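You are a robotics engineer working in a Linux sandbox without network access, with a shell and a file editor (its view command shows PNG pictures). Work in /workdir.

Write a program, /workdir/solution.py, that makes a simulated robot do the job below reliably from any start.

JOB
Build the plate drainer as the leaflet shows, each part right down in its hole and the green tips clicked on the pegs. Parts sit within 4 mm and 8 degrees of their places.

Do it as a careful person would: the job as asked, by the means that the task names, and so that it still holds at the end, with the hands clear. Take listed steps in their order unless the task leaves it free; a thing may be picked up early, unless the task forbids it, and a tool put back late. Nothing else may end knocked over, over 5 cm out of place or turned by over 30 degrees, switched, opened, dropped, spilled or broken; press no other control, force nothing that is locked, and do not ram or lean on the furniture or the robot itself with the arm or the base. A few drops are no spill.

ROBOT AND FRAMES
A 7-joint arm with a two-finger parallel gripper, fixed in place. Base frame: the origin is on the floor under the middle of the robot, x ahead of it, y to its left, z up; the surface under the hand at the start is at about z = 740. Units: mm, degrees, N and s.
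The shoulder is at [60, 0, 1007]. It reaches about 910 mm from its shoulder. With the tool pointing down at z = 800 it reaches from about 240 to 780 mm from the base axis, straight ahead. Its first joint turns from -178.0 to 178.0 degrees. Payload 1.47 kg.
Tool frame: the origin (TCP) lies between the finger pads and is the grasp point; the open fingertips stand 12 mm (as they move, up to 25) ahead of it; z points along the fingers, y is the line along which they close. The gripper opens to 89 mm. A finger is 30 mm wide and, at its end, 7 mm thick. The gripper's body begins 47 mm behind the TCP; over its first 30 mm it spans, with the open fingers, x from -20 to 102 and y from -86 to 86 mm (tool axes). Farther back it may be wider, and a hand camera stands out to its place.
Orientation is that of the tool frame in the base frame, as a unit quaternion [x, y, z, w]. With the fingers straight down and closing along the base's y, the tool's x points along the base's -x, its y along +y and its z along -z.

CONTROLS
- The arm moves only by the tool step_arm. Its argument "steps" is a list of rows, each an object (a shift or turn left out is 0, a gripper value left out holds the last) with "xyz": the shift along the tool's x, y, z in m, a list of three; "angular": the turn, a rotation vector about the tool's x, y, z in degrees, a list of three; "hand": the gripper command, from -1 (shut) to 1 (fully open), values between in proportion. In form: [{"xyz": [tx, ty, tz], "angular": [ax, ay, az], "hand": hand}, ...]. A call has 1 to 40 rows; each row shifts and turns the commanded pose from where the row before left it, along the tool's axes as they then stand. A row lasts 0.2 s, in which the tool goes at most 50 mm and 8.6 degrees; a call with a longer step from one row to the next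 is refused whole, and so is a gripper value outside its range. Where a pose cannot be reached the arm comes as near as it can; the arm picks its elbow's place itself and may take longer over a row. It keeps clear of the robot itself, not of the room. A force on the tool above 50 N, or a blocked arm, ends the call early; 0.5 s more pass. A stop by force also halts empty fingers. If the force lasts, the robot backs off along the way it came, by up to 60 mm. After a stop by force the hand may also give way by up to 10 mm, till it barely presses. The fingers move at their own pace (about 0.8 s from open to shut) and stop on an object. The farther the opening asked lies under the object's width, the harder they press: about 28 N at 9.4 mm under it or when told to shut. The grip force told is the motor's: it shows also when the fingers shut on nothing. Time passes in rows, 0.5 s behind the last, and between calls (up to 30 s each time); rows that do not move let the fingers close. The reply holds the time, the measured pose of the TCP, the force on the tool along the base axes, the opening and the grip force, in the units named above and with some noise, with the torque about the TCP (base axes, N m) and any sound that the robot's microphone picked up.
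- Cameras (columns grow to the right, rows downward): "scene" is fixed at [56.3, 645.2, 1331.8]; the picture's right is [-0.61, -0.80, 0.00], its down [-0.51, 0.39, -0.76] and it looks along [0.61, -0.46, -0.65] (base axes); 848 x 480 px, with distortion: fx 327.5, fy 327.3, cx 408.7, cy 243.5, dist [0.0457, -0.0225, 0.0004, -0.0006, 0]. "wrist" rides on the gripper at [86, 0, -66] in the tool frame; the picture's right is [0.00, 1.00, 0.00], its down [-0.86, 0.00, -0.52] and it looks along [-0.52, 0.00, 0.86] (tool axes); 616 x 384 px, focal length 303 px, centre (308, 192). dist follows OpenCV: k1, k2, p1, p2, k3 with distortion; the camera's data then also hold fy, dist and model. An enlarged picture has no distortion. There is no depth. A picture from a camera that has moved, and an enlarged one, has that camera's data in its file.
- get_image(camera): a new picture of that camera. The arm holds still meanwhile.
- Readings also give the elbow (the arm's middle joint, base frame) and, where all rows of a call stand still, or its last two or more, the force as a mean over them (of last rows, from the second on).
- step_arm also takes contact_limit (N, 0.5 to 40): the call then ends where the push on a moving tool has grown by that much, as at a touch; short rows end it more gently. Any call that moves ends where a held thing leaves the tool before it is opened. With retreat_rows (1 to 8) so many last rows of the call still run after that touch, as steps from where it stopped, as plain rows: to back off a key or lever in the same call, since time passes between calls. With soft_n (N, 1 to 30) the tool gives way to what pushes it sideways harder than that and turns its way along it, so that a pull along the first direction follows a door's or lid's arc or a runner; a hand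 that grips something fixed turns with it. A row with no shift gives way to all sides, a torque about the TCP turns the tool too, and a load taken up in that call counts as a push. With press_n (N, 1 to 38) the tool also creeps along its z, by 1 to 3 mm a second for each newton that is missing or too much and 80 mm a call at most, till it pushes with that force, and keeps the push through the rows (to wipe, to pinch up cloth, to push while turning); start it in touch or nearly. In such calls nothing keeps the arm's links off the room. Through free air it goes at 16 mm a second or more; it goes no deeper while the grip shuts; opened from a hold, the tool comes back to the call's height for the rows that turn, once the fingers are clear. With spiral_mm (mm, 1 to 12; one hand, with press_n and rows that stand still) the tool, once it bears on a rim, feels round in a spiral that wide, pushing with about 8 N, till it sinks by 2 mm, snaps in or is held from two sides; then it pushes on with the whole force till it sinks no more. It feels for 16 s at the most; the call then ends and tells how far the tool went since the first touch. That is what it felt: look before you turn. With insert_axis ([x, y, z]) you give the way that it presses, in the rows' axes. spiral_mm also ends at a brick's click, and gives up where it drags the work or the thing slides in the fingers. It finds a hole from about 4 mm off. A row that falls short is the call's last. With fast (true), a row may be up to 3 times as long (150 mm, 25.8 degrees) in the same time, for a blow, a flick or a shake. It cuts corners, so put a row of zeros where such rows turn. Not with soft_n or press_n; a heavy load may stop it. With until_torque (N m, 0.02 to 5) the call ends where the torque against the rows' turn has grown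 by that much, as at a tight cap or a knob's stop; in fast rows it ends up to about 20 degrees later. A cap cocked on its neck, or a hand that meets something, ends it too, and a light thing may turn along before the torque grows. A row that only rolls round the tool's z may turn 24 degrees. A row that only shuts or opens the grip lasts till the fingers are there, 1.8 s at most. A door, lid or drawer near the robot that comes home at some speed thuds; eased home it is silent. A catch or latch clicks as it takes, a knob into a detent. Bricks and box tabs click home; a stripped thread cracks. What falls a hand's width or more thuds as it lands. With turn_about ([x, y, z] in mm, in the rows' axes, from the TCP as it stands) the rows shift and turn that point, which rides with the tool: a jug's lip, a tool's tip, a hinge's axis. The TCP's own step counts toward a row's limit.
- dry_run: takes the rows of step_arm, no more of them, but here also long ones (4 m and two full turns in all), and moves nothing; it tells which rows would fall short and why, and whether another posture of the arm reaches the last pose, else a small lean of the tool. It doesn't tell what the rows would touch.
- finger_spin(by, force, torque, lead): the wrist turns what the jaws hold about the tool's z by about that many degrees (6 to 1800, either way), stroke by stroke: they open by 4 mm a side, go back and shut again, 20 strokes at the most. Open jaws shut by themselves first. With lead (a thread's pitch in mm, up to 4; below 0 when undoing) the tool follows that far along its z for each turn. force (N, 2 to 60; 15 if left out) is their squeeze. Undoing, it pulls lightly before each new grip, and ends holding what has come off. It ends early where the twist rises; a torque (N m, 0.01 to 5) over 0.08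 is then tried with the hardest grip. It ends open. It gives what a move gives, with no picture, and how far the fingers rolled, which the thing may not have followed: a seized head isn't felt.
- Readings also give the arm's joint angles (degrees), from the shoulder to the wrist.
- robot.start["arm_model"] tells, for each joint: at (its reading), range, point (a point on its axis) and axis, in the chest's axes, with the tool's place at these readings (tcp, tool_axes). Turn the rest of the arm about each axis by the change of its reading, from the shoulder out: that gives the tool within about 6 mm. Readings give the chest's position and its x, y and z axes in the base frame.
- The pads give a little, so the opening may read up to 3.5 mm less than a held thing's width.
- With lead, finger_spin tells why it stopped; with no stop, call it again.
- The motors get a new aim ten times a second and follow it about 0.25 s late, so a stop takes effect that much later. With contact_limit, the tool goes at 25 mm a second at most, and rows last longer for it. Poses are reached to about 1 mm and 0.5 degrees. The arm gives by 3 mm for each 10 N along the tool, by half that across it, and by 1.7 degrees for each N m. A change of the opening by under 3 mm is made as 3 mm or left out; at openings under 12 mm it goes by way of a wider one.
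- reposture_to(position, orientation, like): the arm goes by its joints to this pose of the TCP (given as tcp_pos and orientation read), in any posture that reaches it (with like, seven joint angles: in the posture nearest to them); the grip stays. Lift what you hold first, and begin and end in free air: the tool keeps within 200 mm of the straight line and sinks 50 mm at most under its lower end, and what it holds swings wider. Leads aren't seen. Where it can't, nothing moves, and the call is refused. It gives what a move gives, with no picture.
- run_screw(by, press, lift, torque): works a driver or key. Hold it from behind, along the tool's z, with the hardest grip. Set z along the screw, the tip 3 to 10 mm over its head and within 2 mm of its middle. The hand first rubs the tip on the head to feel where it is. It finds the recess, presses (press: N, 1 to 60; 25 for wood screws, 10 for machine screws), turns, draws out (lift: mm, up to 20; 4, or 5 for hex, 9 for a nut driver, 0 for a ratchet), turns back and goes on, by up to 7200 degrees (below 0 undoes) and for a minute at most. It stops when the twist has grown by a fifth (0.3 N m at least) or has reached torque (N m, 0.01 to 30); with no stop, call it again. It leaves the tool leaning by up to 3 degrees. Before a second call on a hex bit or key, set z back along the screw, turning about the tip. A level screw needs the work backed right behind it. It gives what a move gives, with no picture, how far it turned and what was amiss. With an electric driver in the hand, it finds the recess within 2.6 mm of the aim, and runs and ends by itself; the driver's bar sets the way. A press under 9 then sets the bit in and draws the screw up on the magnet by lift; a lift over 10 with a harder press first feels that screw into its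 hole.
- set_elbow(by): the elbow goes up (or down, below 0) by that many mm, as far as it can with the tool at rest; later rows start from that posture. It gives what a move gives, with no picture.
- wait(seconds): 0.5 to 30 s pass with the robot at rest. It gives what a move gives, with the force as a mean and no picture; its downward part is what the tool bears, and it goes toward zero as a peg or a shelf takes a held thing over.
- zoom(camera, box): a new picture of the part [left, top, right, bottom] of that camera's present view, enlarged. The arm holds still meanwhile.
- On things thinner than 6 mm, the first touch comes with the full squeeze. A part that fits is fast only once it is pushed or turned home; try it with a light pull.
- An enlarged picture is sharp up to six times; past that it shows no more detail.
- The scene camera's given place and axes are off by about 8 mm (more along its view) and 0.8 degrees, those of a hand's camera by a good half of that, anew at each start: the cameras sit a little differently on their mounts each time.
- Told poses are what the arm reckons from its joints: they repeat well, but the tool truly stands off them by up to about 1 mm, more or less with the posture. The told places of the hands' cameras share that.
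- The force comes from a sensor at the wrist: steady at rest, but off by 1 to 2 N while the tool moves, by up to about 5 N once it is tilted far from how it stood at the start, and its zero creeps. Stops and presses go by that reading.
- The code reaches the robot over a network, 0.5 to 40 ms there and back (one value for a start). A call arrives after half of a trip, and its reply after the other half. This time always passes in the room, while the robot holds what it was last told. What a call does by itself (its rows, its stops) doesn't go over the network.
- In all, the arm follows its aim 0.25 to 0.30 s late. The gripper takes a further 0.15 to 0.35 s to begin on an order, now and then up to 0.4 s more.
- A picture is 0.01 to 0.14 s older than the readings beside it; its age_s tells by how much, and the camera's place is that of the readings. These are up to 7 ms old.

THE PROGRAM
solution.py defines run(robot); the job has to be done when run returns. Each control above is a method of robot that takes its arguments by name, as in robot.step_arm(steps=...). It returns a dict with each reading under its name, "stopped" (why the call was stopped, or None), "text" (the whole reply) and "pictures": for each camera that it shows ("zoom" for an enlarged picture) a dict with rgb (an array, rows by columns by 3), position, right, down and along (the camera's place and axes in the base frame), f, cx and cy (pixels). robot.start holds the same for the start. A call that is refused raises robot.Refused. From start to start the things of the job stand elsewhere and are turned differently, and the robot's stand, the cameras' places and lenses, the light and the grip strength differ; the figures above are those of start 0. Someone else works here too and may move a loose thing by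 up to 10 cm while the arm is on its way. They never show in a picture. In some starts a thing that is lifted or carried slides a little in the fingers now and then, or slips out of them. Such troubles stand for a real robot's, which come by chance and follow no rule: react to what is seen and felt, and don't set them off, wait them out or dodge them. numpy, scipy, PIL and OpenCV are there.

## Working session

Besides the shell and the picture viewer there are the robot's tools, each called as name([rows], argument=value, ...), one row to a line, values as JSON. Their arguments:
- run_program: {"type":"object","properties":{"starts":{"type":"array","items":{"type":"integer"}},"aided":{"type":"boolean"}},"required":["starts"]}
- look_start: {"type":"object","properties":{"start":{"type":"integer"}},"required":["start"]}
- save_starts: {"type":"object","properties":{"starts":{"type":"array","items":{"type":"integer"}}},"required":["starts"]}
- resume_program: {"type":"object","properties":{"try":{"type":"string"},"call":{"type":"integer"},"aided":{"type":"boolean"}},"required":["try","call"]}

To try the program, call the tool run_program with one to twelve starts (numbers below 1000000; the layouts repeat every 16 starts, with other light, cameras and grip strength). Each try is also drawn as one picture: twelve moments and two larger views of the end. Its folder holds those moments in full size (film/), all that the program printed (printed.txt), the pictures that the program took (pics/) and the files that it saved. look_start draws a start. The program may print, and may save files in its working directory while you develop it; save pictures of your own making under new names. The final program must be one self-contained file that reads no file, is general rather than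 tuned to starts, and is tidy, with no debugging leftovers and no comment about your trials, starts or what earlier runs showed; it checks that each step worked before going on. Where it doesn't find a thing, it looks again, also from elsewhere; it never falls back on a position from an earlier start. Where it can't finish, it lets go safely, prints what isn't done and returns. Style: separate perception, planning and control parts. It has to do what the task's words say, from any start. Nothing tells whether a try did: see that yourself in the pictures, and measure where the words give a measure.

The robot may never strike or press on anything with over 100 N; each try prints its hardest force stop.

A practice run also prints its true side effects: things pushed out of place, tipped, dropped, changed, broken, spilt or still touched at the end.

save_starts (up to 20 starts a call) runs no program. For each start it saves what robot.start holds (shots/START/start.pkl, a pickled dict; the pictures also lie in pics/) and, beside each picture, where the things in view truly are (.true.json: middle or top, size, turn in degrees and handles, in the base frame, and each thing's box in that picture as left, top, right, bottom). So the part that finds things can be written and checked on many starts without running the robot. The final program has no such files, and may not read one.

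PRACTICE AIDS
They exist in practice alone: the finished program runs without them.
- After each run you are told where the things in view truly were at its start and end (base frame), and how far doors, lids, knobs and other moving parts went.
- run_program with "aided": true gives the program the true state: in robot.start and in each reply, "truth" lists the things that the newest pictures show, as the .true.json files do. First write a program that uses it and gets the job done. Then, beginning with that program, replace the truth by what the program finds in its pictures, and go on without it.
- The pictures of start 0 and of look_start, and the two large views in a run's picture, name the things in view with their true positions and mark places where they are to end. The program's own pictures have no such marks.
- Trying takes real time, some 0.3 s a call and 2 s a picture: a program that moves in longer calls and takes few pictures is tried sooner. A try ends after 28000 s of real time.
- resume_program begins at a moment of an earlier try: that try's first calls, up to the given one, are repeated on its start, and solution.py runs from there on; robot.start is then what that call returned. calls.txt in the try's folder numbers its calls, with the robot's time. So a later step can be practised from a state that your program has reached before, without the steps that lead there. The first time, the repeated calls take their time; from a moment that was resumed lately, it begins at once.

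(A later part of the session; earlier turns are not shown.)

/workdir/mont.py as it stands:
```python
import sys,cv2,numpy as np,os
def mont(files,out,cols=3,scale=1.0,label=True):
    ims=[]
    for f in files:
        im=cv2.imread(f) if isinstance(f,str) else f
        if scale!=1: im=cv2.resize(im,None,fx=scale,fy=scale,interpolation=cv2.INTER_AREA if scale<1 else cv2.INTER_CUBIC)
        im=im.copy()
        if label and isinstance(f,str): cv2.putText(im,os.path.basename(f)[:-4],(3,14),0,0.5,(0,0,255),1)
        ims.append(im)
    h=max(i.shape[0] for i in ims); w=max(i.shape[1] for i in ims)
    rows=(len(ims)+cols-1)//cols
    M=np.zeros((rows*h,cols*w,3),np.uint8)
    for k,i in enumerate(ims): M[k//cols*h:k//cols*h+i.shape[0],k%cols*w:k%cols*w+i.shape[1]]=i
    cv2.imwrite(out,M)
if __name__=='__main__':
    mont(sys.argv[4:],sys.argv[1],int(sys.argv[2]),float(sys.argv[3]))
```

```bash
cd /workdir && cat src/30_perception.py
```

```text
# =============================================================================
# Perception
# =============================================================================

class View:
    """A picture from the hand camera. The camera tells how it truly sits on its mount."""

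    def __init__(self, picture, camera, opening):
        self.rgb = np.asarray(picture["rgb"], np.float32)
        self.told = pose_from([picture[k] for k in ("right", "down", "along")], picture["position"])
        self.focal = picture["f"]
        self.centre = np.array([picture["cx"], picture["cy"]]) - 0.5
        self.camera, self.opening = camera, opening
        self.kept = {}

    @property
    def pose(self):
        return self.told @ self.camera.error

    def keep(self, key, make):
        if key not in self.kept:
            self.kept[key] = make()

    def forget(self):
        self.kept = {}

    def pixels(self, local):
        return local[..., :2] / np.maximum(local[..., 2:], 1e-3) * self.focal + self.centre

    def project(self, points):
        return self.pixels(place(inverse(self.pose), points))

    def rays(self, pixels):
        local = np.concatenate([(pixels - self.centre) / self.focal, np.ones(pixels.shape[:-1] + (1,))], -1)
        return local @ self.pose[:3, :3].T

    def on_level(self, pixels, level):
        rays, eye = self.rays(pixels), origin(self.pose)
        return eye + rays * ((level - eye[2]) / np.minimum(rays[..., 2:], -1e-3))

    def sample(self, image, pixels):
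        """Nearest values of a picture-sized array."""
        columns = np.clip(pixels[..., 0] + 0.5, 0, image.shape[1] - 1).astype(int)
        rows = np.clip(pixels[..., 1] + 0.5, 0, image.shape[0] - 1).astype(int)
        return image[rows, columns]

    def clear(self):
        """Where the picture shows something other than the fingers."""
        def make():
            mask = np.zeros(self.rgb.shape[:2], np.uint8)
            mask[3:-3, 3:-3] = 1
            for low, high in finger_boxes(self.opening)[:8]:
                corners = lattice(*zip(low - 0.8, high + 0.8))
                pixels = self.pixels(place(inverse(CAMERA_IN_TOOL @ self.camera.error), corners))
                cv2.fillConvexPoly(mask, cv2.convexHull(np.clip(pixels, -9999, 9999).astype(np.int32)), 0)
            return mask > 0
        return self.keep("clear", make)

    def shows(self, points):
        return self.sample(self.clear(), self.project(points))

    def colour(self, name):
        """How much each pixel is of that colour, from 0 to 1."""
        def make():
            return colour_share(cv2.GaussianBlur(self.rgb, (0, 0), 0.8) / self.camera.white, name)
        return self.keep(name, make)

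    def slopes(self):
        return self.keep("slopes", lambda: slopes_of(cv2.GaussianBlur(self.rgb, (0, 0), 1.0)))

    def faintest(self):
        """The least slope that stands out from the grain."""
        return self.keep("faintest", lambda: 0.5 + 2.0 * np.percentile(length(self.slopes()[0][::4, ::4]), 40))

    def evidence(self, colour, blur):
        """Edge directions as complex numbers, spread over blur pixels.

        With a colour they point out of it; without, their angle is doubled and so has no sign.
        """
        blur = 2 ** (round(2 * np.log2(max(blur, 1.0))) / 2)

        def make():
            if colour:
                across, down = slopes_of(cv2.GaussianBlur(self.colour(colour), (0, 0), blur))
                field = -(across + 1j * down) * 2.8 * blur
            else:
                across, down = self.slopes()
                power = (across ** 2 + down ** 2).sum(-1) + (1.5 * self.faintest()) ** 2
                parts = [cv2.GaussianBlur(part.sum(-1) / power, (0, 0), blur)
                         for part in (across ** 2 - down ** 2, 2 * across * down)]
                field = (parts[0] + 1j * parts[1]) * max(1.0, blur / 2)
            return (field / np.maximum(1, abs(field))).astype(np.complex64)
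        return self.keep((colour, blur), make)

    def expect(self, outline, poses, floor=None):
        """Where an outline shows: points in the camera's frame, pixels, normals and weights."""
        to_camera = inverse(self.pose) @ poses
        points, normals, weights = outline.seen_from(origin(inverse(to_camera)))
        local = place(to_camera, points)
        pixels = self.pixels(local)
        normals = unit(normals @ np.swapaxes(to_camera[..., :2, :3], -1, -2))
        weights = weights * self.sample(self.clear(), pixels)
        if floor is not None:
            weights = weights * (local @ self.pose[2, :3] + self.pose[2, 3] > floor)
        return local, pixels, normals, weights


def slopes_of(image):
    return cv2.Sobel(image, cv2.CV_32F, 1, 0) / 8, cv2.Sobel(image, cv2.CV_32F, 0, 1) / 8


def colour_share(rgb, name):
    red, green, blue = np.moveaxis(rgb, -1, 0)
    if name == "green":
        share = ((green - np.maximum(red, blue)) / (green + 10) - 0.10) / 0.12
    elif name == "brown":
        share = ((red - green) / (red + 10) - 0.27) / 0.08
    else:
        share = np.minimum((red - blue) / (red + 20) - 0.25, (red - green) / (red + 20) - 0.03) / 0.06
    return np.clip(share, 0, 1).astype(np.float32)


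def white_of(views):
    """The colour cast, from the greyish pixels."""
    rgb = np.vstack([view.rgb[::4, ::4].reshape(-1, 3) for view in views])
    grey = rgb[(rgb.min(1) > 50) & (rgb.max(1) < 245) & (rgb.min(1) > 0.75 * rgb.max(1))]
    return np.median(grey / grey.mean(1, keepdims=True), axis=0) if len(grey) else np.ones(3, np.float32)


# ---- the board, and the camera's seat on its mount

def wood_centres(picture, level):
    """Where the patches of wood in any camera's picture lie at that level, the largest first."""
    wood = colour_share(np.asarray(picture["rgb"], np.float32), "wood") > 0.5
    _, _, stats, centres = cv2.connectedComponentsWithStats(
        cv2.morphologyEx(wood.astype(np.uint8), cv2.MORPH_OPEN, np.ones((5, 5))))
    found = []
    for index in 1 + np.argsort(-stats[1:, cv2.CC_STAT_AREA])[:3]:
        right, down = (centres[index] - (picture["cx"], picture["cy"])) / picture["f"]
        ray = np.array([right, down, 1.0]) @ np.array([picture[k] for k in ("right", "down", "along")])
        if ray[2] < -0.2 and stats[index, cv2.CC_STAT_AREA] > 400:
            found.append(picture["position"] + ray * (level - picture["position"][2]) / ray[2])
    return found


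def hole_spots(view, level):
    """Middles of the small dark spots in wood, in pixels."""
    size = 2 * int(10 * view.focal / (origin(view.pose)[2] - level)) + 1
    red, wood = view.rgb[..., 0], view.colour("wood")
    around = cv2.morphologyEx(cv2.GaussianBlur(red, (0, 0), 1.0), cv2.MORPH_CLOSE, np.ones((size, size)))
    dark = 1 - red / (around + 1)
    count, labels, stats, _ = cv2.connectedComponentsWithStats((dark > 0.35).astype(np.uint8))
    spots = []
    for index in range(1, count):
        left, top, width, height, area = stats[index]
        if (area < 8 or max(width, height) > min(size, 2.5 * min(width, height)) or min(left, top) < 6
                or left + width > red.shape[1] - 6 or top + height > red.shape[0] - 6):
            continue
        window = np.s_[top - 5:top + height + 5, left - 5:left + width + 5]
        spot = cv2.dilate((labels[window] == index).astype(np.uint8), np.ones((5, 5)))
        ring = cv2.dilate(spot, np.ones((5, 5))) > spot
        if wood[window][ring].mean() > 0.9 and dark[window][ring].max() < 0.25:
            moments = cv2.moments(np.clip((dark[window] - 0.1) / 0.4, 0, 1) * spot)
            spots.append((left - 5 + moments["m10"] / moments["m00"], top - 5 + moments["m01"] / moments["m00"]))
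    return np.array(spots).reshape(-1, 2)


def recognise_board(view, level):
    """The board's pose from its pattern of holes, or None."""
    spots = hole_spots(view, level)
    if len(spots) < 12:
        return None
    points = view.on_level(spots, level)
    steps = points[:, None] - points
    gaps = length(steps) + 1e6 * np.eye(len(points))
    pitch = np.median(gaps.min(1))
    if abs(pitch - 30) > 8:
        return None
    eye = origin(view.pose)
    points = eye + (points - eye) * 30 / pitch
    rows = np.degrees(np.angle(np.exp(2j * np.radians(heading(steps[abs(gaps - pitch) < 3]))).sum())) / 2
    poses = np.concatenate([shift((points[:, None] - place(facing, HOLES)).reshape(-1, 3)) @ facing
                            for facing in turn(Z, [rows - 90, rows + 90])])
    found = length(place(poses, HOLES)[:, :, None] - points).min(-1) < 7
    best = found.sum(1).argmax()
    return poses[best] if found[best].sum() >= 14 and found[best, -4:].sum() >= 2 else None


def calibrate(views, board, camera):
    """Fits the camera's seat and the board's pose to the holes seen; returns the board's pose."""
    pairs = []
    for view in views:
        spots = hole_spots(view, board[2, 3])
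        gaps = length(view.on_level(spots, board[2, 3])[:, None] - place(board, HOLES))
        near = gaps.min(1) < 14
        if near.sum() >= 5:
            pairs.append((view, spots[near], HOLES[gaps.argmin(1)[near]]))
    if len(pairs) < 4:
        raise Trouble("the board's holes show in too few pictures")
    # The unknowns: the camera's error, the board's, and that of the arm's reckoning in each view.
    spreads = np.array([(5, 5, 8, 0.7, 0.7, 0.7), (50, 50, 50, 0.02, 0.02, 10)]
                       + [(0.5, 0.5, 0.5, 0.08, 0.08, 0.08)] * len(pairs))

    def motions(values):
        values = values.reshape(-1, 6) * spreads
        return shift(values[:, :3]) @ turn(values[:, 3:])

    def misses(values):
        error, board_error, *view_errors = motions(values)
        found = [view.pixels(place(inverse(view.told @ error @ slack) @ board @ board_error, holes)) - spots
                 for (view, spots, holes), slack in zip(pairs, view_errors)]
        return np.r_[np.concatenate(found).ravel() / 0.2, values]

    solution = least_squares(misses, np.zeros(spreads.size), loss="soft_l1", f_scale=3.0)
    if np.median(abs(solution.fun)) > 3:
        raise Trouble("the pictures of the board do not agree")
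    camera.error, board_error = motions(solution.x)[:2]
    return board @ board_error


# ---- fitting outlines to pictures

class Fit:
    """A fitted pose; quality is the share of the outline that lies on edges."""

    def __init__(self, kind, pose, quality, views):
        self.kind, self.pose, self.quality, self.views = kind, pose, quality, views


def agreement(kind, views, poses, blur, floor=None):
    """How well each of many poses fits the pictures, to within about blur mm."""
    scores = []
    for some in np.array_split(poses, 1 + len(poses) // 2000):
        total, seen = 0.0, kind.rough.weight.sum() / 3
        for view in views:
            local, pixels, normals, weights = view.expect(kind.rough, some, floor)
            if weights.any():
                scale = view.focal / np.median(local[..., 2][weights > 0])
                facing = (normals[..., 0] - 1j * normals[..., 1]) ** (1 if kind.colour else 2)
                found = view.sample(view.evidence(kind.colour, blur * scale), pixels)
                total = total + (weights * (found * facing).real).sum(-1)
                seen = seen + weights.sum(-1)
        scores.append(np.broadcast_to(total / seen, len(some)))
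    return np.concatenate(scores)


def match_edges(kind, view, pose, reach, floor):
    """Looks for an edge across each sample of the outline.

    Returns the samples, the normals of the planes of sight through the edges found (both in
    the base frame), the samples' weights, whether an edge was found, and mm to a pixel.
    """
    local, pixels, normals, weights = view.expect(kind.outline, pose, floor)
    local, pixels, normals, weights = (values[weights > 0] for values in (local, pixels, normals, weights))
    if len(local) < 8:
        return None
    scale = np.median(local[:, 2]) / view.focal
    width = max(reach / scale, 1.5)
    offsets = np.arange(-int(2 * width) - 6, int(2 * width) + 7) / 2
    grid = (pixels[:, None] + offsets[:, None] * normals[:, None]).astype(np.float32)

    def profile(image):
        return cv2.remap(image, grid, None, cv2.INTER_LINEAR, borderMode=cv2.BORDER_REPLICATE)

    across, down = map(profile, view.slopes())
    a, b = normals[:, 0, None, None], normals[:, 1, None, None]
    strength = length(across * a + down * b)
    merit = np.sqrt(strength) * (strength > np.maximum(view.faintest(), 1.5 * length(down * a - across * b)))
    if kind.colour:
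        share = profile(view.colour(kind.colour))
        change = np.roll(share, 5, 1) - np.roll(share, -5, 1)
        merit = merit * change * (change > 0.25)
    peak = (strength >= np.roll(strength, 1, 1)) & (strength > np.roll(strength, -1, 1))
    merit = merit * peak * (abs(offsets) <= width) * np.exp(-(offsets / width) ** 2)
    rows, best = np.arange(len(local)), np.clip(merit.argmax(1), 1, len(offsets) - 2)
    before, at, after = (strength[rows, best + i] for i in (-1, 0, 1))
    offset = offsets[best] + 0.25 * (after - before) / np.maximum(2 * at - before - after, 1e-6)
    found = merit.max(1) > 0
    edges = (pixels + (offset * found)[:, None] * normals - view.centre) / view.focal
    planes = unit(np.column_stack([normals, -(normals * edges).sum(1)]))
    return place(view.pose, local), planes @ view.pose[:3, :3].T, weights, found, scale


def refine(kind, views, pose, spread, frame=None, prior=None, floor=None, reaches=(3.0, 2.0, 1.2, 0.8)):
    """Draws a pose onto the edges. It may leave the prior by about spread: three shifts and
    three turns in the given frame (if none, level axes through the part's middle)."""
    prior = pose if prior is None else prior
    frame = shift(place(prior, kind.middle)) if frame is None else frame
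    stiffness = 1 / np.array(spread, float) ** 2
    for reach in reaches:
        matches = [(view, match_edges(kind, view, pose, reach, floor)) for view in views]
        matches = [(origin(view.pose), *match) for view, match in matches if match]
        if not matches:
            return Fit(kind, pose, 0.0, 0)
        start = inverse(pose)
        for _ in range(3):
            away = inverse(frame) @ pose @ inverse(prior) @ frame
            matrix, pull = np.diag(stiffness), -stiffness * np.r_[origin(away), turn_of(away)]
            shares = []
            for eye, points, planes, weights, found, scale in matches:
                points = place(pose @ start, points)
                gaps = ((points - eye) * planes).sum(1)
                levers = np.radians(np.cross(points - origin(frame), planes))
                rows = np.hstack([planes @ frame[:3, :3], levers @ frame[:3, :3]])
                noise = 0.12 + 0.4 * scale
                trust = found * weights * 60 / kind.outline.weight.sum() / noise ** 2
                trust = trust / (1 + (gaps / max(noise, reach / 3)) ** 2)
                matrix += rows.T @ (rows * trust[:, None])
                pull -= rows.T @ (gaps * trust)
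                shares.append(((found * weights * np.exp(-(gaps / noise / 2.5) ** 2)).sum(), weights.sum()))
            step = np.linalg.solve(matrix, pull)
            pose = frame @ shift(step[:3]) @ turn(step[3:]) @ inverse(frame) @ pose
    met, seen = np.array(shares).T
    return Fit(kind, pose, met.sum() / seen.sum(), int((met > 0.1 * kind.outline.weight.sum()).sum()))


def home_in(kind, views, pose, blur, freedom, frame=None, floor=None):
    """Random search round a rough pose, ever finer; freedom weighs the three shifts and turns."""
    random = np.random.default_rng(0)
    scales = np.array(freedom, float) * np.repeat([0.8, np.degrees(0.8 / kind.size)], 3)
    while blur > 0.9:
        centre = shift(place(pose, kind.middle)) if frame is None else frame
        steps = random.normal(size=(160, 6)) * scales * blur
        steps[0] = 0
        trials = centre @ shift(steps[:, :3]) @ turn(steps[:, 3:]) @ inverse(centre) @ pose
        pose = trials[agreement(kind, views, trials, blur, floor).argmax()]
        blur *= 0.75
    return pose


def search(kind, views, guesses, blur, count, freedom=(1, 1, 0.5, 0.5, 0.5, 1), floor=None):
    """Fits from the most promising of many guesses, the best first."""
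    if not len(guesses):
        return []
    scores = agreement(kind, views, guesses, blur, floor)
    ends = place(guesses, [(0, 0, 0), (0, 0, kind.height)])
    spread = np.maximum(freedom, 1e-3) * np.repeat([10.0, 20.0], 3)
    fits = []
    while len(fits) < count and scores.max() > 0.05:
        best = scores.argmax()
        pose = home_in(kind, views, guesses[best], blur, freedom, floor=floor)
        fits.append(refine(kind, views, pose, spread, floor=floor, reaches=(2.0, 1.2, 0.8)))
        scores[length(ends - ends[best]).max(1) < 3 * blur] = 0
    return sorted(fits, key=lambda fit: -fit.quality)


def in_colour(kind, views, points, slack):
    """Which points lie in the kind's colour, give or take slack mm, in most views that show them."""
    hits, seen = np.zeros(points.shape[:-1]), np.zeros(points.shape[:-1])
    for view in views:
        size = 2 * int(slack * view.focal / 300 + 0.5) + 1
        pixels = view.project(points)
        shown = view.sample(view.clear(), pixels)
        hits += shown * (view.sample(cv2.dilate(view.colour(kind.colour), np.ones((size, size))), pixels) > 0.5)
        seen += shown
    return (hits >= min(2, len(views))) & (hits > 0.6 * seen)
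```

```bash
cd /workdir && cat src/40_planning.py src/50_control.py src/60_job.py dev_survey.py
```

```text
# =============================================================================
# Planning
# =============================================================================

class Kinematics:
    """The arm's joints, to tell beforehand which poses it reaches at ease."""

    def __init__(self, start):
        model, chest = start["arm_model"], pose_from(start["chest axes"], start["chest position"])
        self.zero, self.limits = np.array(model["at"]), np.array(model["range"])
        self.points = place(chest, model["point"])
        self.axes = unit(np.array(model["axis"]) @ chest[:3, :3].T)
        self.home = chest @ pose_from(model["tool_axes"], model["tcp"])
        self.shoulder = self.points[0]

    def forward(self, joints):
        """The tool's poses, and the joints' axes and points."""
        moved, axes, points = np.tile(np.eye(4), (len(joints), 1, 1)), [], []
        for axis, point, angles in zip(self.axes, self.points, (joints - self.zero).T):
            axes.append(moved[:, :3, :3] @ axis)
            points.append(place(moved, point))
            moved = moved @ shift(point) @ turn(axis, angles) @ shift(-point)
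        return moved @ self.home, np.stack(axes, 1), np.stack(points, 1)

    def bearing(self, tools):
        return heading(origin(tools) - self.shoulder)

    def twist(self, tools):
        """How far the hand is turned from having its camera outward."""
        return wrap(yaw_and_lean(tools)[0] - self.bearing(tools))

    def solve(self, tools):
        """Joint angles with the elbow up, the strain of each posture (inf: out of reach), and
        balls round the forearm."""
        joints = np.tile([0.0, 10, 0, 100, 0, 80, 0], (len(tools), 1))
        joints[:, 0], joints[:, 6] = self.bearing(tools), -self.twist(tools)
        for step in range(30):
            poses, axes, points = self.forward(joints)
            miss = np.hstack([(origin(tools) - origin(poses)) / 5, turn_of(tools @ inverse(poses))])
            slopes = np.concatenate([np.radians(np.cross(axes, origin(poses)[:, None] - points)) / 5, axes], 2)
            elbow_up = np.eye(7)[2] * (0.01 if step < 20 else 0.0)
            matrix = slopes @ np.swapaxes(slopes, 1, 2) + np.diag(elbow_up + (0.02 if step < 8 else 0.002))
            change = np.linalg.solve(matrix, slopes @ miss[..., None] - (elbow_up * joints)[..., None])[..., 0]
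            joints += change / np.maximum(1, abs(change).max(1, keepdims=True) / 25)
            joints = np.clip(joints, self.limits[:, 0] + 4, self.limits[:, 1] - 4)
            joints[:, 3] = np.clip(joints[:, 3], 34, 168)
        strain = (np.maximum(0, 55 - joints[:, 3]) / 10 + np.maximum(0, joints[:, 3] - 150) / 10
                  + np.maximum(0, abs(joints[:, 6]) - 110) / 25 + np.maximum(0, abs(joints[:, 4]) - 60) / 40
                  + np.maximum(0, 25 - joints[:, 5]) / 25 + abs(joints[:, 2]) / 40)
        strain[length(miss) > 0.3] = np.inf
        forearm = np.stack([points[:, 4] + (points[:, 3] - points[:, 4]) * share for share in (0, 0.2, 0.4)], 1)
        return joints, strain, forearm


def yaw_and_lean(tools):
    """A tool's orientation as a heading with the fingers down, then a lean (a rotation vector)."""
    lean = swing(-Z, axis_z(tools))
    return heading((turn(-lean) @ tools)[..., :3, 0]), lean


def tool_poses(positions, yaws, leans):
    return shift(positions) @ turn(leans) @ turn(Z, yaws) @ DOWN


def straight(start, goal, step=45.0, spin=None):
    """Poses along a straight way, without the first. The hand turns by spin, else the short way."""
    (yaw, lean), (last_yaw, last_lean) = yaw_and_lean(start), yaw_and_lean(goal)
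    spin = wrap(last_yaw - yaw) if spin is None else spin
    way = origin(goal) - origin(start)
    count = int(max(length(way) / step, (abs(spin) + length(last_lean - lean)) / 8.0)) + 1
    shares = np.arange(1, count + 1)[:, None] / count
    return tool_poses(origin(start) + shares * way, yaw + shares[:, 0] * spin, lean + shares * (last_lean - lean))


def box_edges(boxes, step):
    points = []
    for low, high in boxes:
        grid = lattice(*[span(a, b, step) for a, b in zip(low, high)])
        points.append(grid[(np.isclose(grid, low) | np.isclose(grid, high)).sum(1) >= 2])
    return np.vstack(points)


class Slab:
    """A box-shaped obstacle."""

    def __init__(self, pose, low, high):
        self.pose, self.low, self.high = pose, np.array(low, float), np.array(high, float)

    def distance(self, points):
        return box_distance(place(inverse(self.pose), points), self.low, self.high)


class Part:
    """One part: where it is, whether it stands in a holder, and the seat it has been put in."""

    def __init__(self, kind, pose, in_holder=False):
        self.kind, self.pose, self.in_holder, self.seat = kind, pose, in_holder, None

    @property
    def middle(self):
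        return place(self.pose, self.kind.middle)

    def balls(self):
        return np.column_stack([place(self.pose, self.kind.balls[:, :3]), self.kind.balls[:, 3]])


class Room:
    """What is known of the table and the things on it."""

    def __init__(self, kinematics, level):
        self.kinematics = kinematics
        self.board = None
        self.table_level = level
        self.supports, self.fixtures, self.parts = [], [], []
        self.column = Slab(shift(kinematics.shoulder), (-85, -85, -400), (85, 85, 90))

    def slabs(self):
        table = Slab(np.eye(4), (-3000, -3000, 0), (3000, 3000, self.table_level))
        return [table, self.column] + self.supports + self.fixtures

    def level_at(self, points):
        """The height of what a thing at these places would rest on."""
        levels = np.full(points.shape[:-1], self.table_level)
        for slab in self.supports:
            local = place(inverse(slab.pose), points)[..., :2]
            inside = ((local > slab.low[:2]) & (local < slab.high[:2])).all(-1)
            levels = np.where(inside, np.maximum(levels, slab.pose[2, 3] + slab.high[2]), levels)
        return levels

    def balls(self, but=None):
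        return np.vstack([np.zeros((0, 4))] + [part.balls() for part in self.parts if part is not but])

    def drift_zones(self, but):
        """The space in which tall loose things may stand by now if someone has moved them."""
        return [Slab(shift(part.middle * (1, 1, 0)), (-125, -125, 0), (125, 125, part.balls()[:, 2].max() + 5))
                for part in self.parts if part is not but and part.seat is None and part.kind in (POT, INSERT)]

    def hand_clearance(self, tools, opening, but=None):
        """The least gap between the hand and everything else. All but the pads count 3 mm larger."""
        boxes = np.concatenate([finger_boxes(opening), BODY_BOXES])
        boxes[2:] += np.array([[-3.0], [3.0]])
        points = place(tools, np.vstack([box_edges(boxes[:2], 8.0), box_edges(boxes[2:], 40.0)]))
        gaps = np.min([slab.distance(points).min(-1) for slab in self.slabs()], axis=0)
        balls = self.balls(but)
        balls = balls[length(balls[:, None, :3] - origin(tools)).min(1) < 220]
        if len(balls):
            local = place(inverse(tools), balls[:, :3])
            for low, high in boxes:
                gaps = np.minimum(gaps, (box_distance(local, low, high) - balls[:, 3]).min(-1))
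        return gaps

    def ball_clearance(self, centres, radii, but=None, zones=()):
        """The least gap between each set of balls and everything else."""
        gaps = np.min([(slab.distance(centres) - radii).min(-1) for slab in self.slabs() + list(zones)], axis=0)
        balls = self.balls(but)
        for index, some in enumerate(centres):
            near = balls[length(balls[:, :3] - some.mean(0)) < 150]
            if len(near):
                gaps[index] = min(gaps[index], ((length(near[:, None, :3] - some) - radii).T - near[:, 3]).min())
        return gaps

    def arm_strain(self, tools, but=None):
        """The cost of holding the tool there: inf if it is out of reach or the forearm hits something."""
        _, strain, forearm = self.kinematics.solve(tools)
        strain[self.ball_clearance(forearm, 55.0, but) < 5] = np.inf
        return strain

    def costs(self, ways, opening, but=None, least=0.8):
        """The cost of each way, given as a few tool poses that must all be free and in reach."""
        costs = np.where((axis_z(ways[:, 0])[:, 2] < 0.1) & (abs(self.kinematics.twist(ways[:, 0])) < 165),
                         0.0, np.inf)
        for stage in range(ways.shape[1]):
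            open_ = np.isfinite(costs)
            if open_.any():
                gaps = self.hand_clearance(ways[open_, stage], opening, but)
                costs[open_] += np.where(gaps < least, np.inf, np.maximum(0, 8 - gaps) / 8)
        open_ = np.isfinite(costs)
        if open_.any():
            strain = self.arm_strain(ways[open_].reshape(-1, 4, 4), but)
            costs[open_] += strain.reshape(-1, ways.shape[1]).max(1)
        return costs

    def route(self, start, twist, goal, opening, held=None, in_tool=None):
        """The lowest free way from start to goal, as legs of tool poses."""
        kinematics = self.kinematics
        spin = kinematics.twist(goal) - twist + wrap(kinematics.bearing(goal) - kinematics.bearing(start))

        def clearance(tools, zones=()):
            gaps = self.hand_clearance(tools, opening, held)
            if held:
                centres = place(tools @ in_tool, held.kind.balls[:, :3])
                gaps = np.minimum(gaps, self.ball_clearance(centres, held.kind.balls[:, 3], held, zones))
            return gaps

        def raised(pose, level, inward):
            toward = (kinematics.shoulder - origin(pose)) * (1, 1, 0)
            return shift(Z * max(0, level - pose[2, 3]) + unit(toward) * inward * (length(toward) > 550)) @ pose

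        at_ends = clearance(np.stack([start, goal]))
        lowest = min(start[2, 3], goal[2, 3])
        for zones in (self.drift_zones(held), ()):
            for level, inward in lattice(lowest + np.arange(0, 330, 30), (0, 90)):
                first, last = raised(start, level, inward), raised(goal, level, inward)
                legs = [straight(start, first, 12.0), straight(first, last, 20.0, spin), straight(last, goal, 12.0)]
                poses = np.concatenate(legs)
                needed = np.minimum(10, np.minimum(*(gap - 0.5 + length(origin(poses) - origin(end)) / 5
                                                     for gap, end in zip(at_ends, (start, goal)))))
                crossing = np.repeat([False, True, False], [len(leg) for leg in legs])
                if ((clearance(poses[crossing], zones) >= needed[crossing]).all()
                        and (clearance(poses[~crossing]) >= needed[~crossing]).all()
                        and np.isfinite(self.arm_strain(poses[abs(kinematics.twist(poses)) < 165][::2], held)).all()):
                    legs = [straight(start, first), straight(first, last, spin=spin), straight(last, goal)]
                    return [leg for leg, (a, b) in zip(legs, ((start, first), (first, last), (last, goal)))
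                            if not np.allclose(a, b)]
        raise Trouble("no free way for the hand")

    def viewpoint(self, tool, target, distance, opening, earlier=()):
        """A tool pose from which the camera sees the target: near the present one, but from
        another direction than the earlier ones."""
        yaws, tilts, ranges = lattice(np.arange(0, 360, 20), (-15, 0, 15, 30), (distance, distance + 70)).T
        tools = turn(Z, yaws) @ DOWN @ turn(Y, tilts)
        sights = axis_z(tools @ CAMERA_IN_TOOL)
        tools = shift(target - ranges[:, None] * sights - origin(tools @ CAMERA_IN_TOOL)) @ tools
        costs = (self.costs(tools[:, None], opening, least=25.0) + (ranges - distance) / 70
                 + abs(self.kinematics.twist(tools) - self.kinematics.twist(tool)) / 120 + abs(tilts - 5) / 60)
        for eye in earlier:
            costs += np.maximum(0, 45 - angle_between(sights, target - eye)) / 6
        return tools[costs.argmin()] if np.isfinite(costs.min()) else None


# =============================================================================
# Control
# =============================================================================

class Arm:
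    """Moves the tool and the fingers, and keeps track of the commanded pose."""

    def __init__(self, robot):
        self.robot, self.reply = robot, robot.start
        self.aim = self.pose

    @property
    def pose(self):
        pose = shift(self.reply["tcp_pos"])
        pose[:3, :3] = Rotation.from_quat(self.reply["orientation"]).as_matrix()
        return pose

    @property
    def opening(self):
        return self.reply["width"]

    def step(self, rows, **options):
        self.reply = self.robot.step_arm(steps=rows, **options)
        return not self.reply["stopped"]

    def follow(self, poses, **options):
        """Goes through the poses; False if something stopped the arm."""
        moves = inverse(np.concatenate([self.aim[None], poses[:-1]])) @ poses
        rows = [{"xyz": (origin(move) / 1000).tolist(), "angular": turn_of(move).tolist()} for move in moves]
        for first in range(0, len(rows), 40):
            if not self.step(rows[first:first + 40], **options):
                self.aim = self.pose
                return False
        # The commanded pose isn't told; lean the reckoning of it toward the readings.
        miss = inverse(poses[-1]) @ self.pose
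        share = 0.3 if length(origin(miss)) < 1.5 else 1.0
        self.aim = poses[-1] @ shift(share * origin(miss)) @ turn(share * turn_of(miss))
        return True

    def move(self, goal, step=45.0, **options):
        return self.follow(straight(self.aim, goal, step), **options)

    def grip(self, opening):
        self.step([{"hand": float(np.clip(2 * opening / WIDEST - 1, -1, 1))}])
        return self.opening


class Camera:
    """The camera on the hand."""

    def __init__(self, robot, arm):
        self.robot, self.arm = robot, arm
        self.error, self.white = np.eye(4), np.ones(3, np.float32)
        self.whole = View(robot.start["pictures"]["wrist"], self, arm.opening)

    def look(self):
        return View(self.robot.get_image(camera="wrist")["pictures"]["wrist"], self, self.arm.opening)

    def look_at(self, points, margin):
        """An enlarged picture that holds the points and margin mm round them."""
        local = place(inverse(self.arm.pose @ CAMERA_IN_TOOL @ self.error), points)
        pixels, rim = self.whole.pixels(local), margin * self.whole.focal / np.maximum(local[:, 2:], 30)
        size = np.array(self.whole.rgb.shape[1::-1], float)
        low, high = np.clip((pixels - rim).min(0), 0, size), np.clip((pixels + rim).max(0), 0, size)
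        share = max(((high - low) / size).max(), 1 / 6)
        if share > 0.9:
            return self.look()
        corner = np.clip((low + high - size * share) / 2, 0, size * (1 - share))
        reply = self.robot.zoom(camera="wrist", box=[round(v) for v in (*corner, *(corner + size * share))])
        return View(reply["pictures"]["zoom"], self, self.arm.opening)


# =============================================================================
# The job
# =============================================================================

class Surveyor:
    """Carries the camera about and keeps the room's picture up to date."""

    def __init__(self, robot):
        self.robot = robot
        self.arm = Arm(robot)
        self.camera = Camera(robot, self.arm)
        self.kinematics = Kinematics(robot.start)
        self.room = Room(self.kinematics, TABLE_GUESS)

    def travel(self, goal, held=None, in_tool=None):
        arm = self.arm
        twist, wrist = self.kinematics.twist(arm.aim), -arm.reply["joint angles"][6]
        for leg in self.room.route(arm.aim, wrist + wrap(twist - wrist), goal, arm.opening, held, in_tool):
            if not arm.follow(leg):
                print("stopped", arm.reply["text"])
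                return False
        return True

    def look_from_round(self, target, distance, count, margin=None):
        views = []
        for _ in range(count):
            tool = self.room.viewpoint(self.arm.aim, target, distance, self.arm.opening,
                                       [origin(view.pose) for view in views])
            if tool is not None and self.travel(tool):
                views.append(self.camera.look_at(target[None], margin) if margin else self.camera.look())
        return views

    def find_board(self):
        room, level = self.room, TABLE_GUESS + MAT_THICKNESS + BOARD_THICKNESS
        # Until the table has been seen, the hand stays above anything that may stand on it.
        room.fixtures = [Slab(shift((0, 0, level)), (-3000, -3000, -50), (3000, 3000, 110))]
        self.arm.grip(12.0)
        board = recognise_board(self.camera.whole, level)
        hints = [spot for name in ("wrist", "scene") for spot in wood_centres(self.robot.start["pictures"][name], level)]
        hints += [place(shift(self.kinematics.shoulder * (1, 1, 0)) @ turn(Z, bearing), (470, 0, level))
                  for bearing in (0, 40, 80, 120, -40, -80, -120)]
        while board is None and hints:
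            spot = hints.pop(0)
            if length((spot - self.kinematics.shoulder)[:2]) < 750:
                for view in self.look_from_round(spot, 380, 1):
                    board = recognise_board(view, level)
        if board is None:
            raise Trouble("the board was not found")
        side, views = np.sign(self.kinematics.twist(self.arm.aim)), []
        for twist, tilt, distance, spot in ((120, 0, 330, (0, 0)), (75, 28, 440, (60, 60)), (25, -12, 330, (-30, 40)),
                                            (-25, 25, 240, (0, 30)), (-80, 5, 360, (0, -90))):
            target = place(board, (*spot, 0))
            tool = turn(Z, self.kinematics.bearing(shift(target)) + side * twist) @ DOWN @ turn(Y, tilt)
            eye = tool @ CAMERA_IN_TOOL
            tool = shift(target - distance * axis_z(eye) - origin(eye)) @ tool
            if np.isfinite(room.costs(tool[None, None], self.arm.opening)[0]) and self.travel(tool):
                views.append(self.camera.look())
        self.camera.white = white_of(views)
        room.board = calibrate(views + [self.camera.whole], board, self.camera)
        for view in views:
            view.forget()
        return views


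import pickle,time
class Rec:
    def __init__(s,robot): s.r=robot; s.start=robot.start; s.Refused=robot.Refused; s.log=[]
    def __getattr__(s,n):
        def f(**k):
            r=getattr(s.r,n)(**k); s.log.append((n,k,r)); return r
        return f
def run(robot):
    robot=Rec(robot); S=Surveyor(robot); t=time.process_time()
    try:
        views=S.find_board(); B=S.room.board
        print('board',np.round(origin(B),2),round(heading(B[:3,0]),2),'cam',np.round(origin(S.camera.error),2),np.round(turn_of(S.camera.error),2),S.camera.white,len(views))
        S.room.fixtures.append(Slab(B,(190,-260,-40),(450,330,250)))
        views+=S.look_from_round(place(B,(-20,-320,0)),400,3)
        views+=S.look_from_round(place(B,(-10,310,30)),300,2)
        print(S.arm.reply['t'],time.process_time()-t)
        pickle.dump(dict(board=B,error=S.camera.error,white=S.camera.white,views=[(v.rgb.astype(np.uint8),v.told,v.focal,v.centre,v.opening) for v in views],joints=[r['joint angles'] for n,k,r in robot.log if 'joint angles' in r]),open('survey.pkl','wb'))
    except Exception:
        import traceback; traceback.print_exc()
```

run_program(starts=[0,1,2,3])

```text
start 0: the program ran to its end; ended at 15 s after 11 calls; force stops 0; side effects: none; picture: runs/007_start0/film.png
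truly, at the start (base frame, mm): tall plate hoop middle [490.0, 558.0, 804.0], turned -90.0 degrees; tall plate hoop middle [490.0, 492.0, 804.0], turned -90.0 degrees; tall plate hoop middle [490.0, 459.0, 804.0], turned -90.0 degrees; tall plate hoop middle [490.0, 393.0, 804.0], turned -90.0 degrees; low saucer hoop middle [490.0, 522.0, 788.0], turned -90.0 degrees; low saucer hoop middle [490.0, 423.0, 788.0], turned -90.0 degrees; low saucer hoop middle [490.0, 357.0, 788.0], turned -90.0 degrees; glass peg middle [445.0, -80.0, 807.0], turned -90.0 degrees; glass peg middle [445.0, -136.0, 807.0], turned -90.0 degrees; glass peg middle [445.0, -192.0, 807.0], turned -90.0 degrees; glass peg middle [445.0, -248.0, 807.0], turned -90.0 degrees; cutlery pot middle [726.0, -227.0, 768.0], turned 90.0 degrees; pot drain insert middle [565.0, -230.0, 809.0], turned 33.0 degrees; peg tip middle [302.0, -67.0, 751.0], turned -9.0 degrees; peg tip middle [304.0, -163.0, 751.0], turned 109.0 degrees; peg tip middle [368.0, -226.0, 761.0], turned 91.0 degrees
truly, at the end (base frame, mm): tall plate hoop middle [490.0, 558.0, 804.0], turned -90.0 degrees; tall plate hoop middle [490.0, 492.0, 804.0], turned -90.0 degrees; tall plate hoop middle [490.0, 459.0, 804.0], turned -90.0 degrees; tall plate hoop middle [490.0, 393.0, 804.0], turned -90.0 degrees; low saucer hoop middle [490.0, 522.0, 788.0], turned -90.0 degrees; low saucer hoop middle [490.0, 423.0, 788.0], turned -90.0 degrees; low saucer hoop middle [490.0, 357.0, 788.0], turned -90.0 degrees; glass peg middle [445.0, -80.0, 807.0], turned -90.0 degrees; glass peg middle [445.0, -136.0, 807.0], turned -90.0 degrees; glass peg middle [445.0, -192.0, 807.0], turned -90.0 degrees; glass peg middle [445.0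, -248.0, 807.0], turned -90.0 degrees; cutlery pot middle [726.0, -227.0, 768.0], turned 90.0 degrees; pot drain insert middle [565.0, -230.0, 809.0], turned 33.0 degrees; peg tip middle [302.0, -67.0, 751.0], turned -9.0 degrees; peg tip middle [304.0, -163.0, 751.0], turned 109.0 degrees; peg tip middle [368.0, -226.0, 761.0], turned 91.0 degrees
Traceback (most recent call last):
  File "solution.py", line 1113, in run
    views=S.find_board(); B=S.room.board
  File "solution.py", line 1097, in find_board
    room.board = calibrate(views + [self.camera.whole], board, self.camera)
                 ~~~~~~~~~^^^^^^^^^^^^^^^^^^^^^^^^^^^^^^^^^^^^^^^^^^^^^^^^^
  File "solution.py", line 577, in calibrate
    raise Trouble("the board's holes show in too few pictures")
<run_path>.Trouble: the board's holes show in too few pictures

start 1: the program ran to its end; ended at 31 s after 21 calls; force stops 0; side effects: none; picture: runs/007_start1/film.png
truly, at the start (base frame, mm): tall plate hoop middle [-13.0, 777.0, 804.0], turned -45.0 degrees; tall plate hoop middle [34.0, 730.0, 804.0], turned -45.0 degrees; tall plate hoop middle [57.0, 707.0, 804.0], turned -45.0 degrees; tall plate hoop middle [104.0, 660.0, 804.0], turned -45.0 degrees; low saucer hoop middle [13.0, 751.0, 788.0], turned -45.0 degrees; low saucer hoop middle [83.0, 681.0, 788.0], turned -45.0 degrees; low saucer hoop middle [129.0, 634.0, 788.0], turned -45.0 degrees; glass peg middle [407.0, 293.0, 807.0], turned -45.0 degrees; glass peg middle [446.0, 254.0, 807.0], turned -45.0 degrees; glass peg middle [486.0, 214.0, 807.0], turned -45.0 degrees; glass peg middle [525.0, 175.0, 807.0], turned -45.0 degrees; cutlery pot middle [607.0, 363.0, 797.0], turned 128.0 degrees; pot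 drain insert middle [547.0, 286.0, 809.0], turned -134.0 degrees; peg tip middle [273.0, 294.0, 761.0], turned 113.0 degrees; peg tip middle [349.0, 175.0, 761.0], turned -77.0 degrees; peg tip middle [457.0, 200.0, 761.0], turned -60.0 degrees
truly, at the end (base frame, mm): tall plate hoop middle [-13.0, 777.0, 804.0], turned -45.0 degrees; tall plate hoop middle [34.0, 730.0, 804.0], turned -45.0 degrees; tall plate hoop middle [57.0, 707.0, 804.0], turned -45.0 degrees; tall plate hoop middle [104.0, 660.0, 804.0], turned -45.0 degrees; low saucer hoop middle [13.0, 751.0, 788.0], turned -45.0 degrees; low saucer hoop middle [83.0, 681.0, 788.0], turned -45.0 degrees; low saucer hoop middle [129.0, 634.0, 788.0], turned -45.0 degrees; glass peg middle [407.0, 293.0, 807.0], turned -45.0 degrees; glass peg middle [446.0, 254.0, 807.0], turned -45.0 degrees; glass peg middle [486.0, 214.0, 807.0], turned -45.0 degrees; glass peg middle [525.0, 175.0, 807.0], turned -45.0 degrees; cutlery pot middle [607.0, 363.0, 797.0], turned 128.0 degrees; pot drain insert middle [547.0, 286.0, 809.0], turned -134.0 degrees; peg tip middle [273.0, 294.0, 761.0], turned 113.0 degrees; peg tip middle [349.0, 175.0, 761.0], turned -77.0 degrees; peg tip middle [457.0, 200.0, 761.0], turned -60.0 degrees
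board [287.79 491.44 775.92] 44.9 cam [-0.43 -1.1   0.81] [0.05 0.02 0.  ] [1.0263158 1.015625  0.9585492] 4
30.7 1.6215641779999999

start 2: the program ran to its end; ended at 30 s after 19 calls; force stops 0; side effects: none; picture: runs/007_start2/film.png
truly, at the start (base frame, mm): tall plate hoop middle [-13.0, 777.0, 804.0], turned -45.0 degrees; tall plate hoop middle [34.0, 730.0, 804.0], turned -45.0 degrees; tall plate hoop middle [57.0, 707.0, 804.0], turned -45.0 degrees; tall plate hoop middle [104.0, 660.0, 804.0], turned -45.0 degrees; low saucer hoop middle [13.0, 751.0, 788.0], turned -45.0 degrees; low saucer hoop middle [83.0, 681.0, 788.0], turned -45.0 degrees; low saucer hoop middle [129.0, 634.0, 788.0], turned -45.0 degrees; glass peg middle [407.0, 293.0, 807.0], turned -45.0 degrees; glass peg middle [446.0, 254.0, 807.0], turned -45.0 degrees; glass peg middle [486.0, 214.0, 807.0], turned -45.0 degrees; glass peg middle [525.0, 175.0, 807.0], turned -45.0 degrees; cutlery pot middle [634.0, 343.0, 797.0], turned 55.0 degrees; pot drain insert middle [513.0, 387.0, 809.0], turned 32.0 degrees; peg tip middle [271.0, 258.0, 761.0], turned -117.0 degrees; peg tip middle [404.0, 216.0, 761.0], turned 19.0 degrees; peg tip middle [406.0, 74.0, 749.0], turned -42.0 degrees
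truly, at the end (base frame, mm): tall plate hoop middle [-13.0, 777.0, 804.0], turned -45.0 degrees; tall plate hoop middle [34.0, 730.0, 804.0], turned -45.0 degrees; tall plate hoop middle [57.0, 707.0, 804.0], turned -45.0 degrees; tall plate hoop middle [104.0, 660.0, 804.0], turned -45.0 degrees; low saucer hoop middle [13.0, 751.0, 788.0], turned -45.0 degrees; low saucer hoop middle [83.0, 681.0, 788.0], turned -45.0 degrees; low saucer hoop middle [129.0, 634.0, 788.0], turned -45.0 degrees; glass peg middle [407.0, 293.0, 807.0], turned -45.0 degrees; glass peg middle [446.0, 254.0, 807.0], turned -45.0 degrees; glass peg middle [486.0, 214.0, 807.0], turned -45.0 degrees; glass peg middle [525.0, 175.0, 807.0], turned -45.0 degrees; cutlery pot middle [634.0, 343.0, 797.0], turned 55.0 degrees; pot drain insert middle [513.0, 387.0, 809.0], turned 32.0 degrees; peg tip middle [271.0, 258.0, 761.0], turned -117.0 degrees; peg tip middle [404.0, 216.0, 761.0], turned 19.0 degrees; peg tip middle [406.0, 74.0, 749.0], turned -42.0 degrees
board [286.47 491.61 776.7 ] 44.87 cam [-0.41 -3.82  5.43] [0.24 0.29 0.15] [1.0118043  1.005618   0.98253274] 4
30.1 1.2936303230000001

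start 3: the program ran to its end; ended at 55 s after 31 calls; force stops 0; side effects: none; picture: runs/007_start3/film.png
truly, at the start (base frame, mm): tall plate hoop middle [128.0, 635.0, 804.0], turned -45.0 degrees; tall plate hoop middle [175.0, 589.0, 804.0], turned -45.0 degrees; tall plate hoop middle [198.0, 565.0, 804.0], turned -45.0 degrees; tall plate hoop middle [245.0, 519.0, 804.0], turned -45.0 degrees; low saucer hoop middle [154.0, 610.0, 788.0], turned -45.0 degrees; low saucer hoop middle [224.0, 540.0, 788.0], turned -45.0 degrees; low saucer hoop middle [271.0, 493.0, 788.0], turned -45.0 degrees; glass peg middle [548.0, 152.0, 807.0], turned -45.0 degrees; glass peg middle [588.0, 112.0, 807.0], turned -45.0 degrees; glass peg middle [627.0, 73.0, 807.0], turned -45.0 degrees; glass peg middle [667.0, 33.0, 807.0], turned -45.0 degrees; cutlery pot middle [854.0, 239.0, 768.0], turned 127.0 degrees; pot drain insert middle [662.0, 194.0, 809.0], turned 133.0 degrees; peg tip middle [552.0, 100.0, 761.0], turned 32.0 degrees; peg tip middle [501.0, 23.0, 761.0], turned 26.0 degrees; peg tip middle [519.0, -39.0, 749.0], turned -41.0 degrees
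truly, at the end (base frame, mm): tall plate hoop middle [128.0, 635.0, 804.0], turned -45.0 degrees; tall plate hoop middle [175.0, 589.0, 804.0], turned -45.0 degrees; tall plate hoop middle [198.0, 565.0, 804.0], turned -45.0 degrees; tall plate hoop middle [245.0, 519.0, 804.0], turned -45.0 degrees; low saucer hoop middle [154.0, 610.0, 788.0], turned -45.0 degrees; low saucer hoop middle [224.0, 540.0, 788.0], turned -45.0 degrees; low saucer hoop middle [271.0, 493.0, 788.0], turned -45.0 degrees; glass peg middle [548.0, 152.0, 807.0], turned -45.0 degrees; glass peg middle [588.0, 112.0, 807.0], turned -45.0 degrees; glass peg middle [627.0, 73.0, 807.0], turned -45.0 degrees; glass peg middle [667.0, 33.0, 807.0], turned -45.0 degrees; cutlery pot middle [854.0, 239.0, 768.0], turned 127.0 degrees; pot drain insert middle [662.0, 194.0, 809.0], turned 133.0 degrees; peg tip middle [552.0, 100.0, 761.0], turned 32.0 degrees; peg tip middle [501.0, 23.0, 761.0], turned 26.0 degrees; peg tip middle [519.0, -39.0, 749.0], turned -41.0 degrees
board [428.71 349.98 776.12] 44.98 cam [2.13 0.41 5.12] [ 0.13 -0.62  0.03] [1.0518405 1.0078864 0.9391305] 5
55.5 2.2352672709999997
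```

```bash
cd /workdir && ls runs/007_start0 runs/007_start0/pics runs/007_start1/pics && cat runs/007_start0/calls.txt | cut -c1-200 && python3 mont.py tmp/m.png 3 1.0 runs/007_start0/pics/*wrist.png runs/007_start1/pics/*wrist.png
```

```text
runs/007_start0:
calls.txt
film
film.png
pics
printed.txt
solution.py

runs/007_start0/pics:
000_scene.json
000_scene.png
000_wrist.json
000_wrist.png
003_wrist.json
003_wrist.png
006_wrist.json
006_wrist.png
008_wrist.json
008_wrist.png
011_wrist.json
011_wrist.png
013_wrist.json
013_wrist.png

runs/007_start1/pics:
000_scene.json
000_scene.png
000_wrist.json
000_wrist.png
003_wrist.json
003_wrist.png
005_wrist.json
005_wrist.png
008_wrist.json
008_wrist.png
010_wrist.json
010_wrist.png
013_wrist.json
013_wrist.png
015_wrist.json
015_wrist.png
018_wrist.json
018_wrist.png
020_wrist.json
020_wrist.png
023_wrist.json
023_wrist.png
025_wrist.json
025_wrist.png
1 1.6 s step_arm
2 3.6 s step_arm
3 3.6 s get_image
4 6.0 s step_arm
5 6.1 s get_image
6 8.9 s step_arm
7 9.0 s get_image
8 11.8 s step_arm
9 11.9 s get_image
10 14.9 s step_arm
11 15.0 s get_image
```

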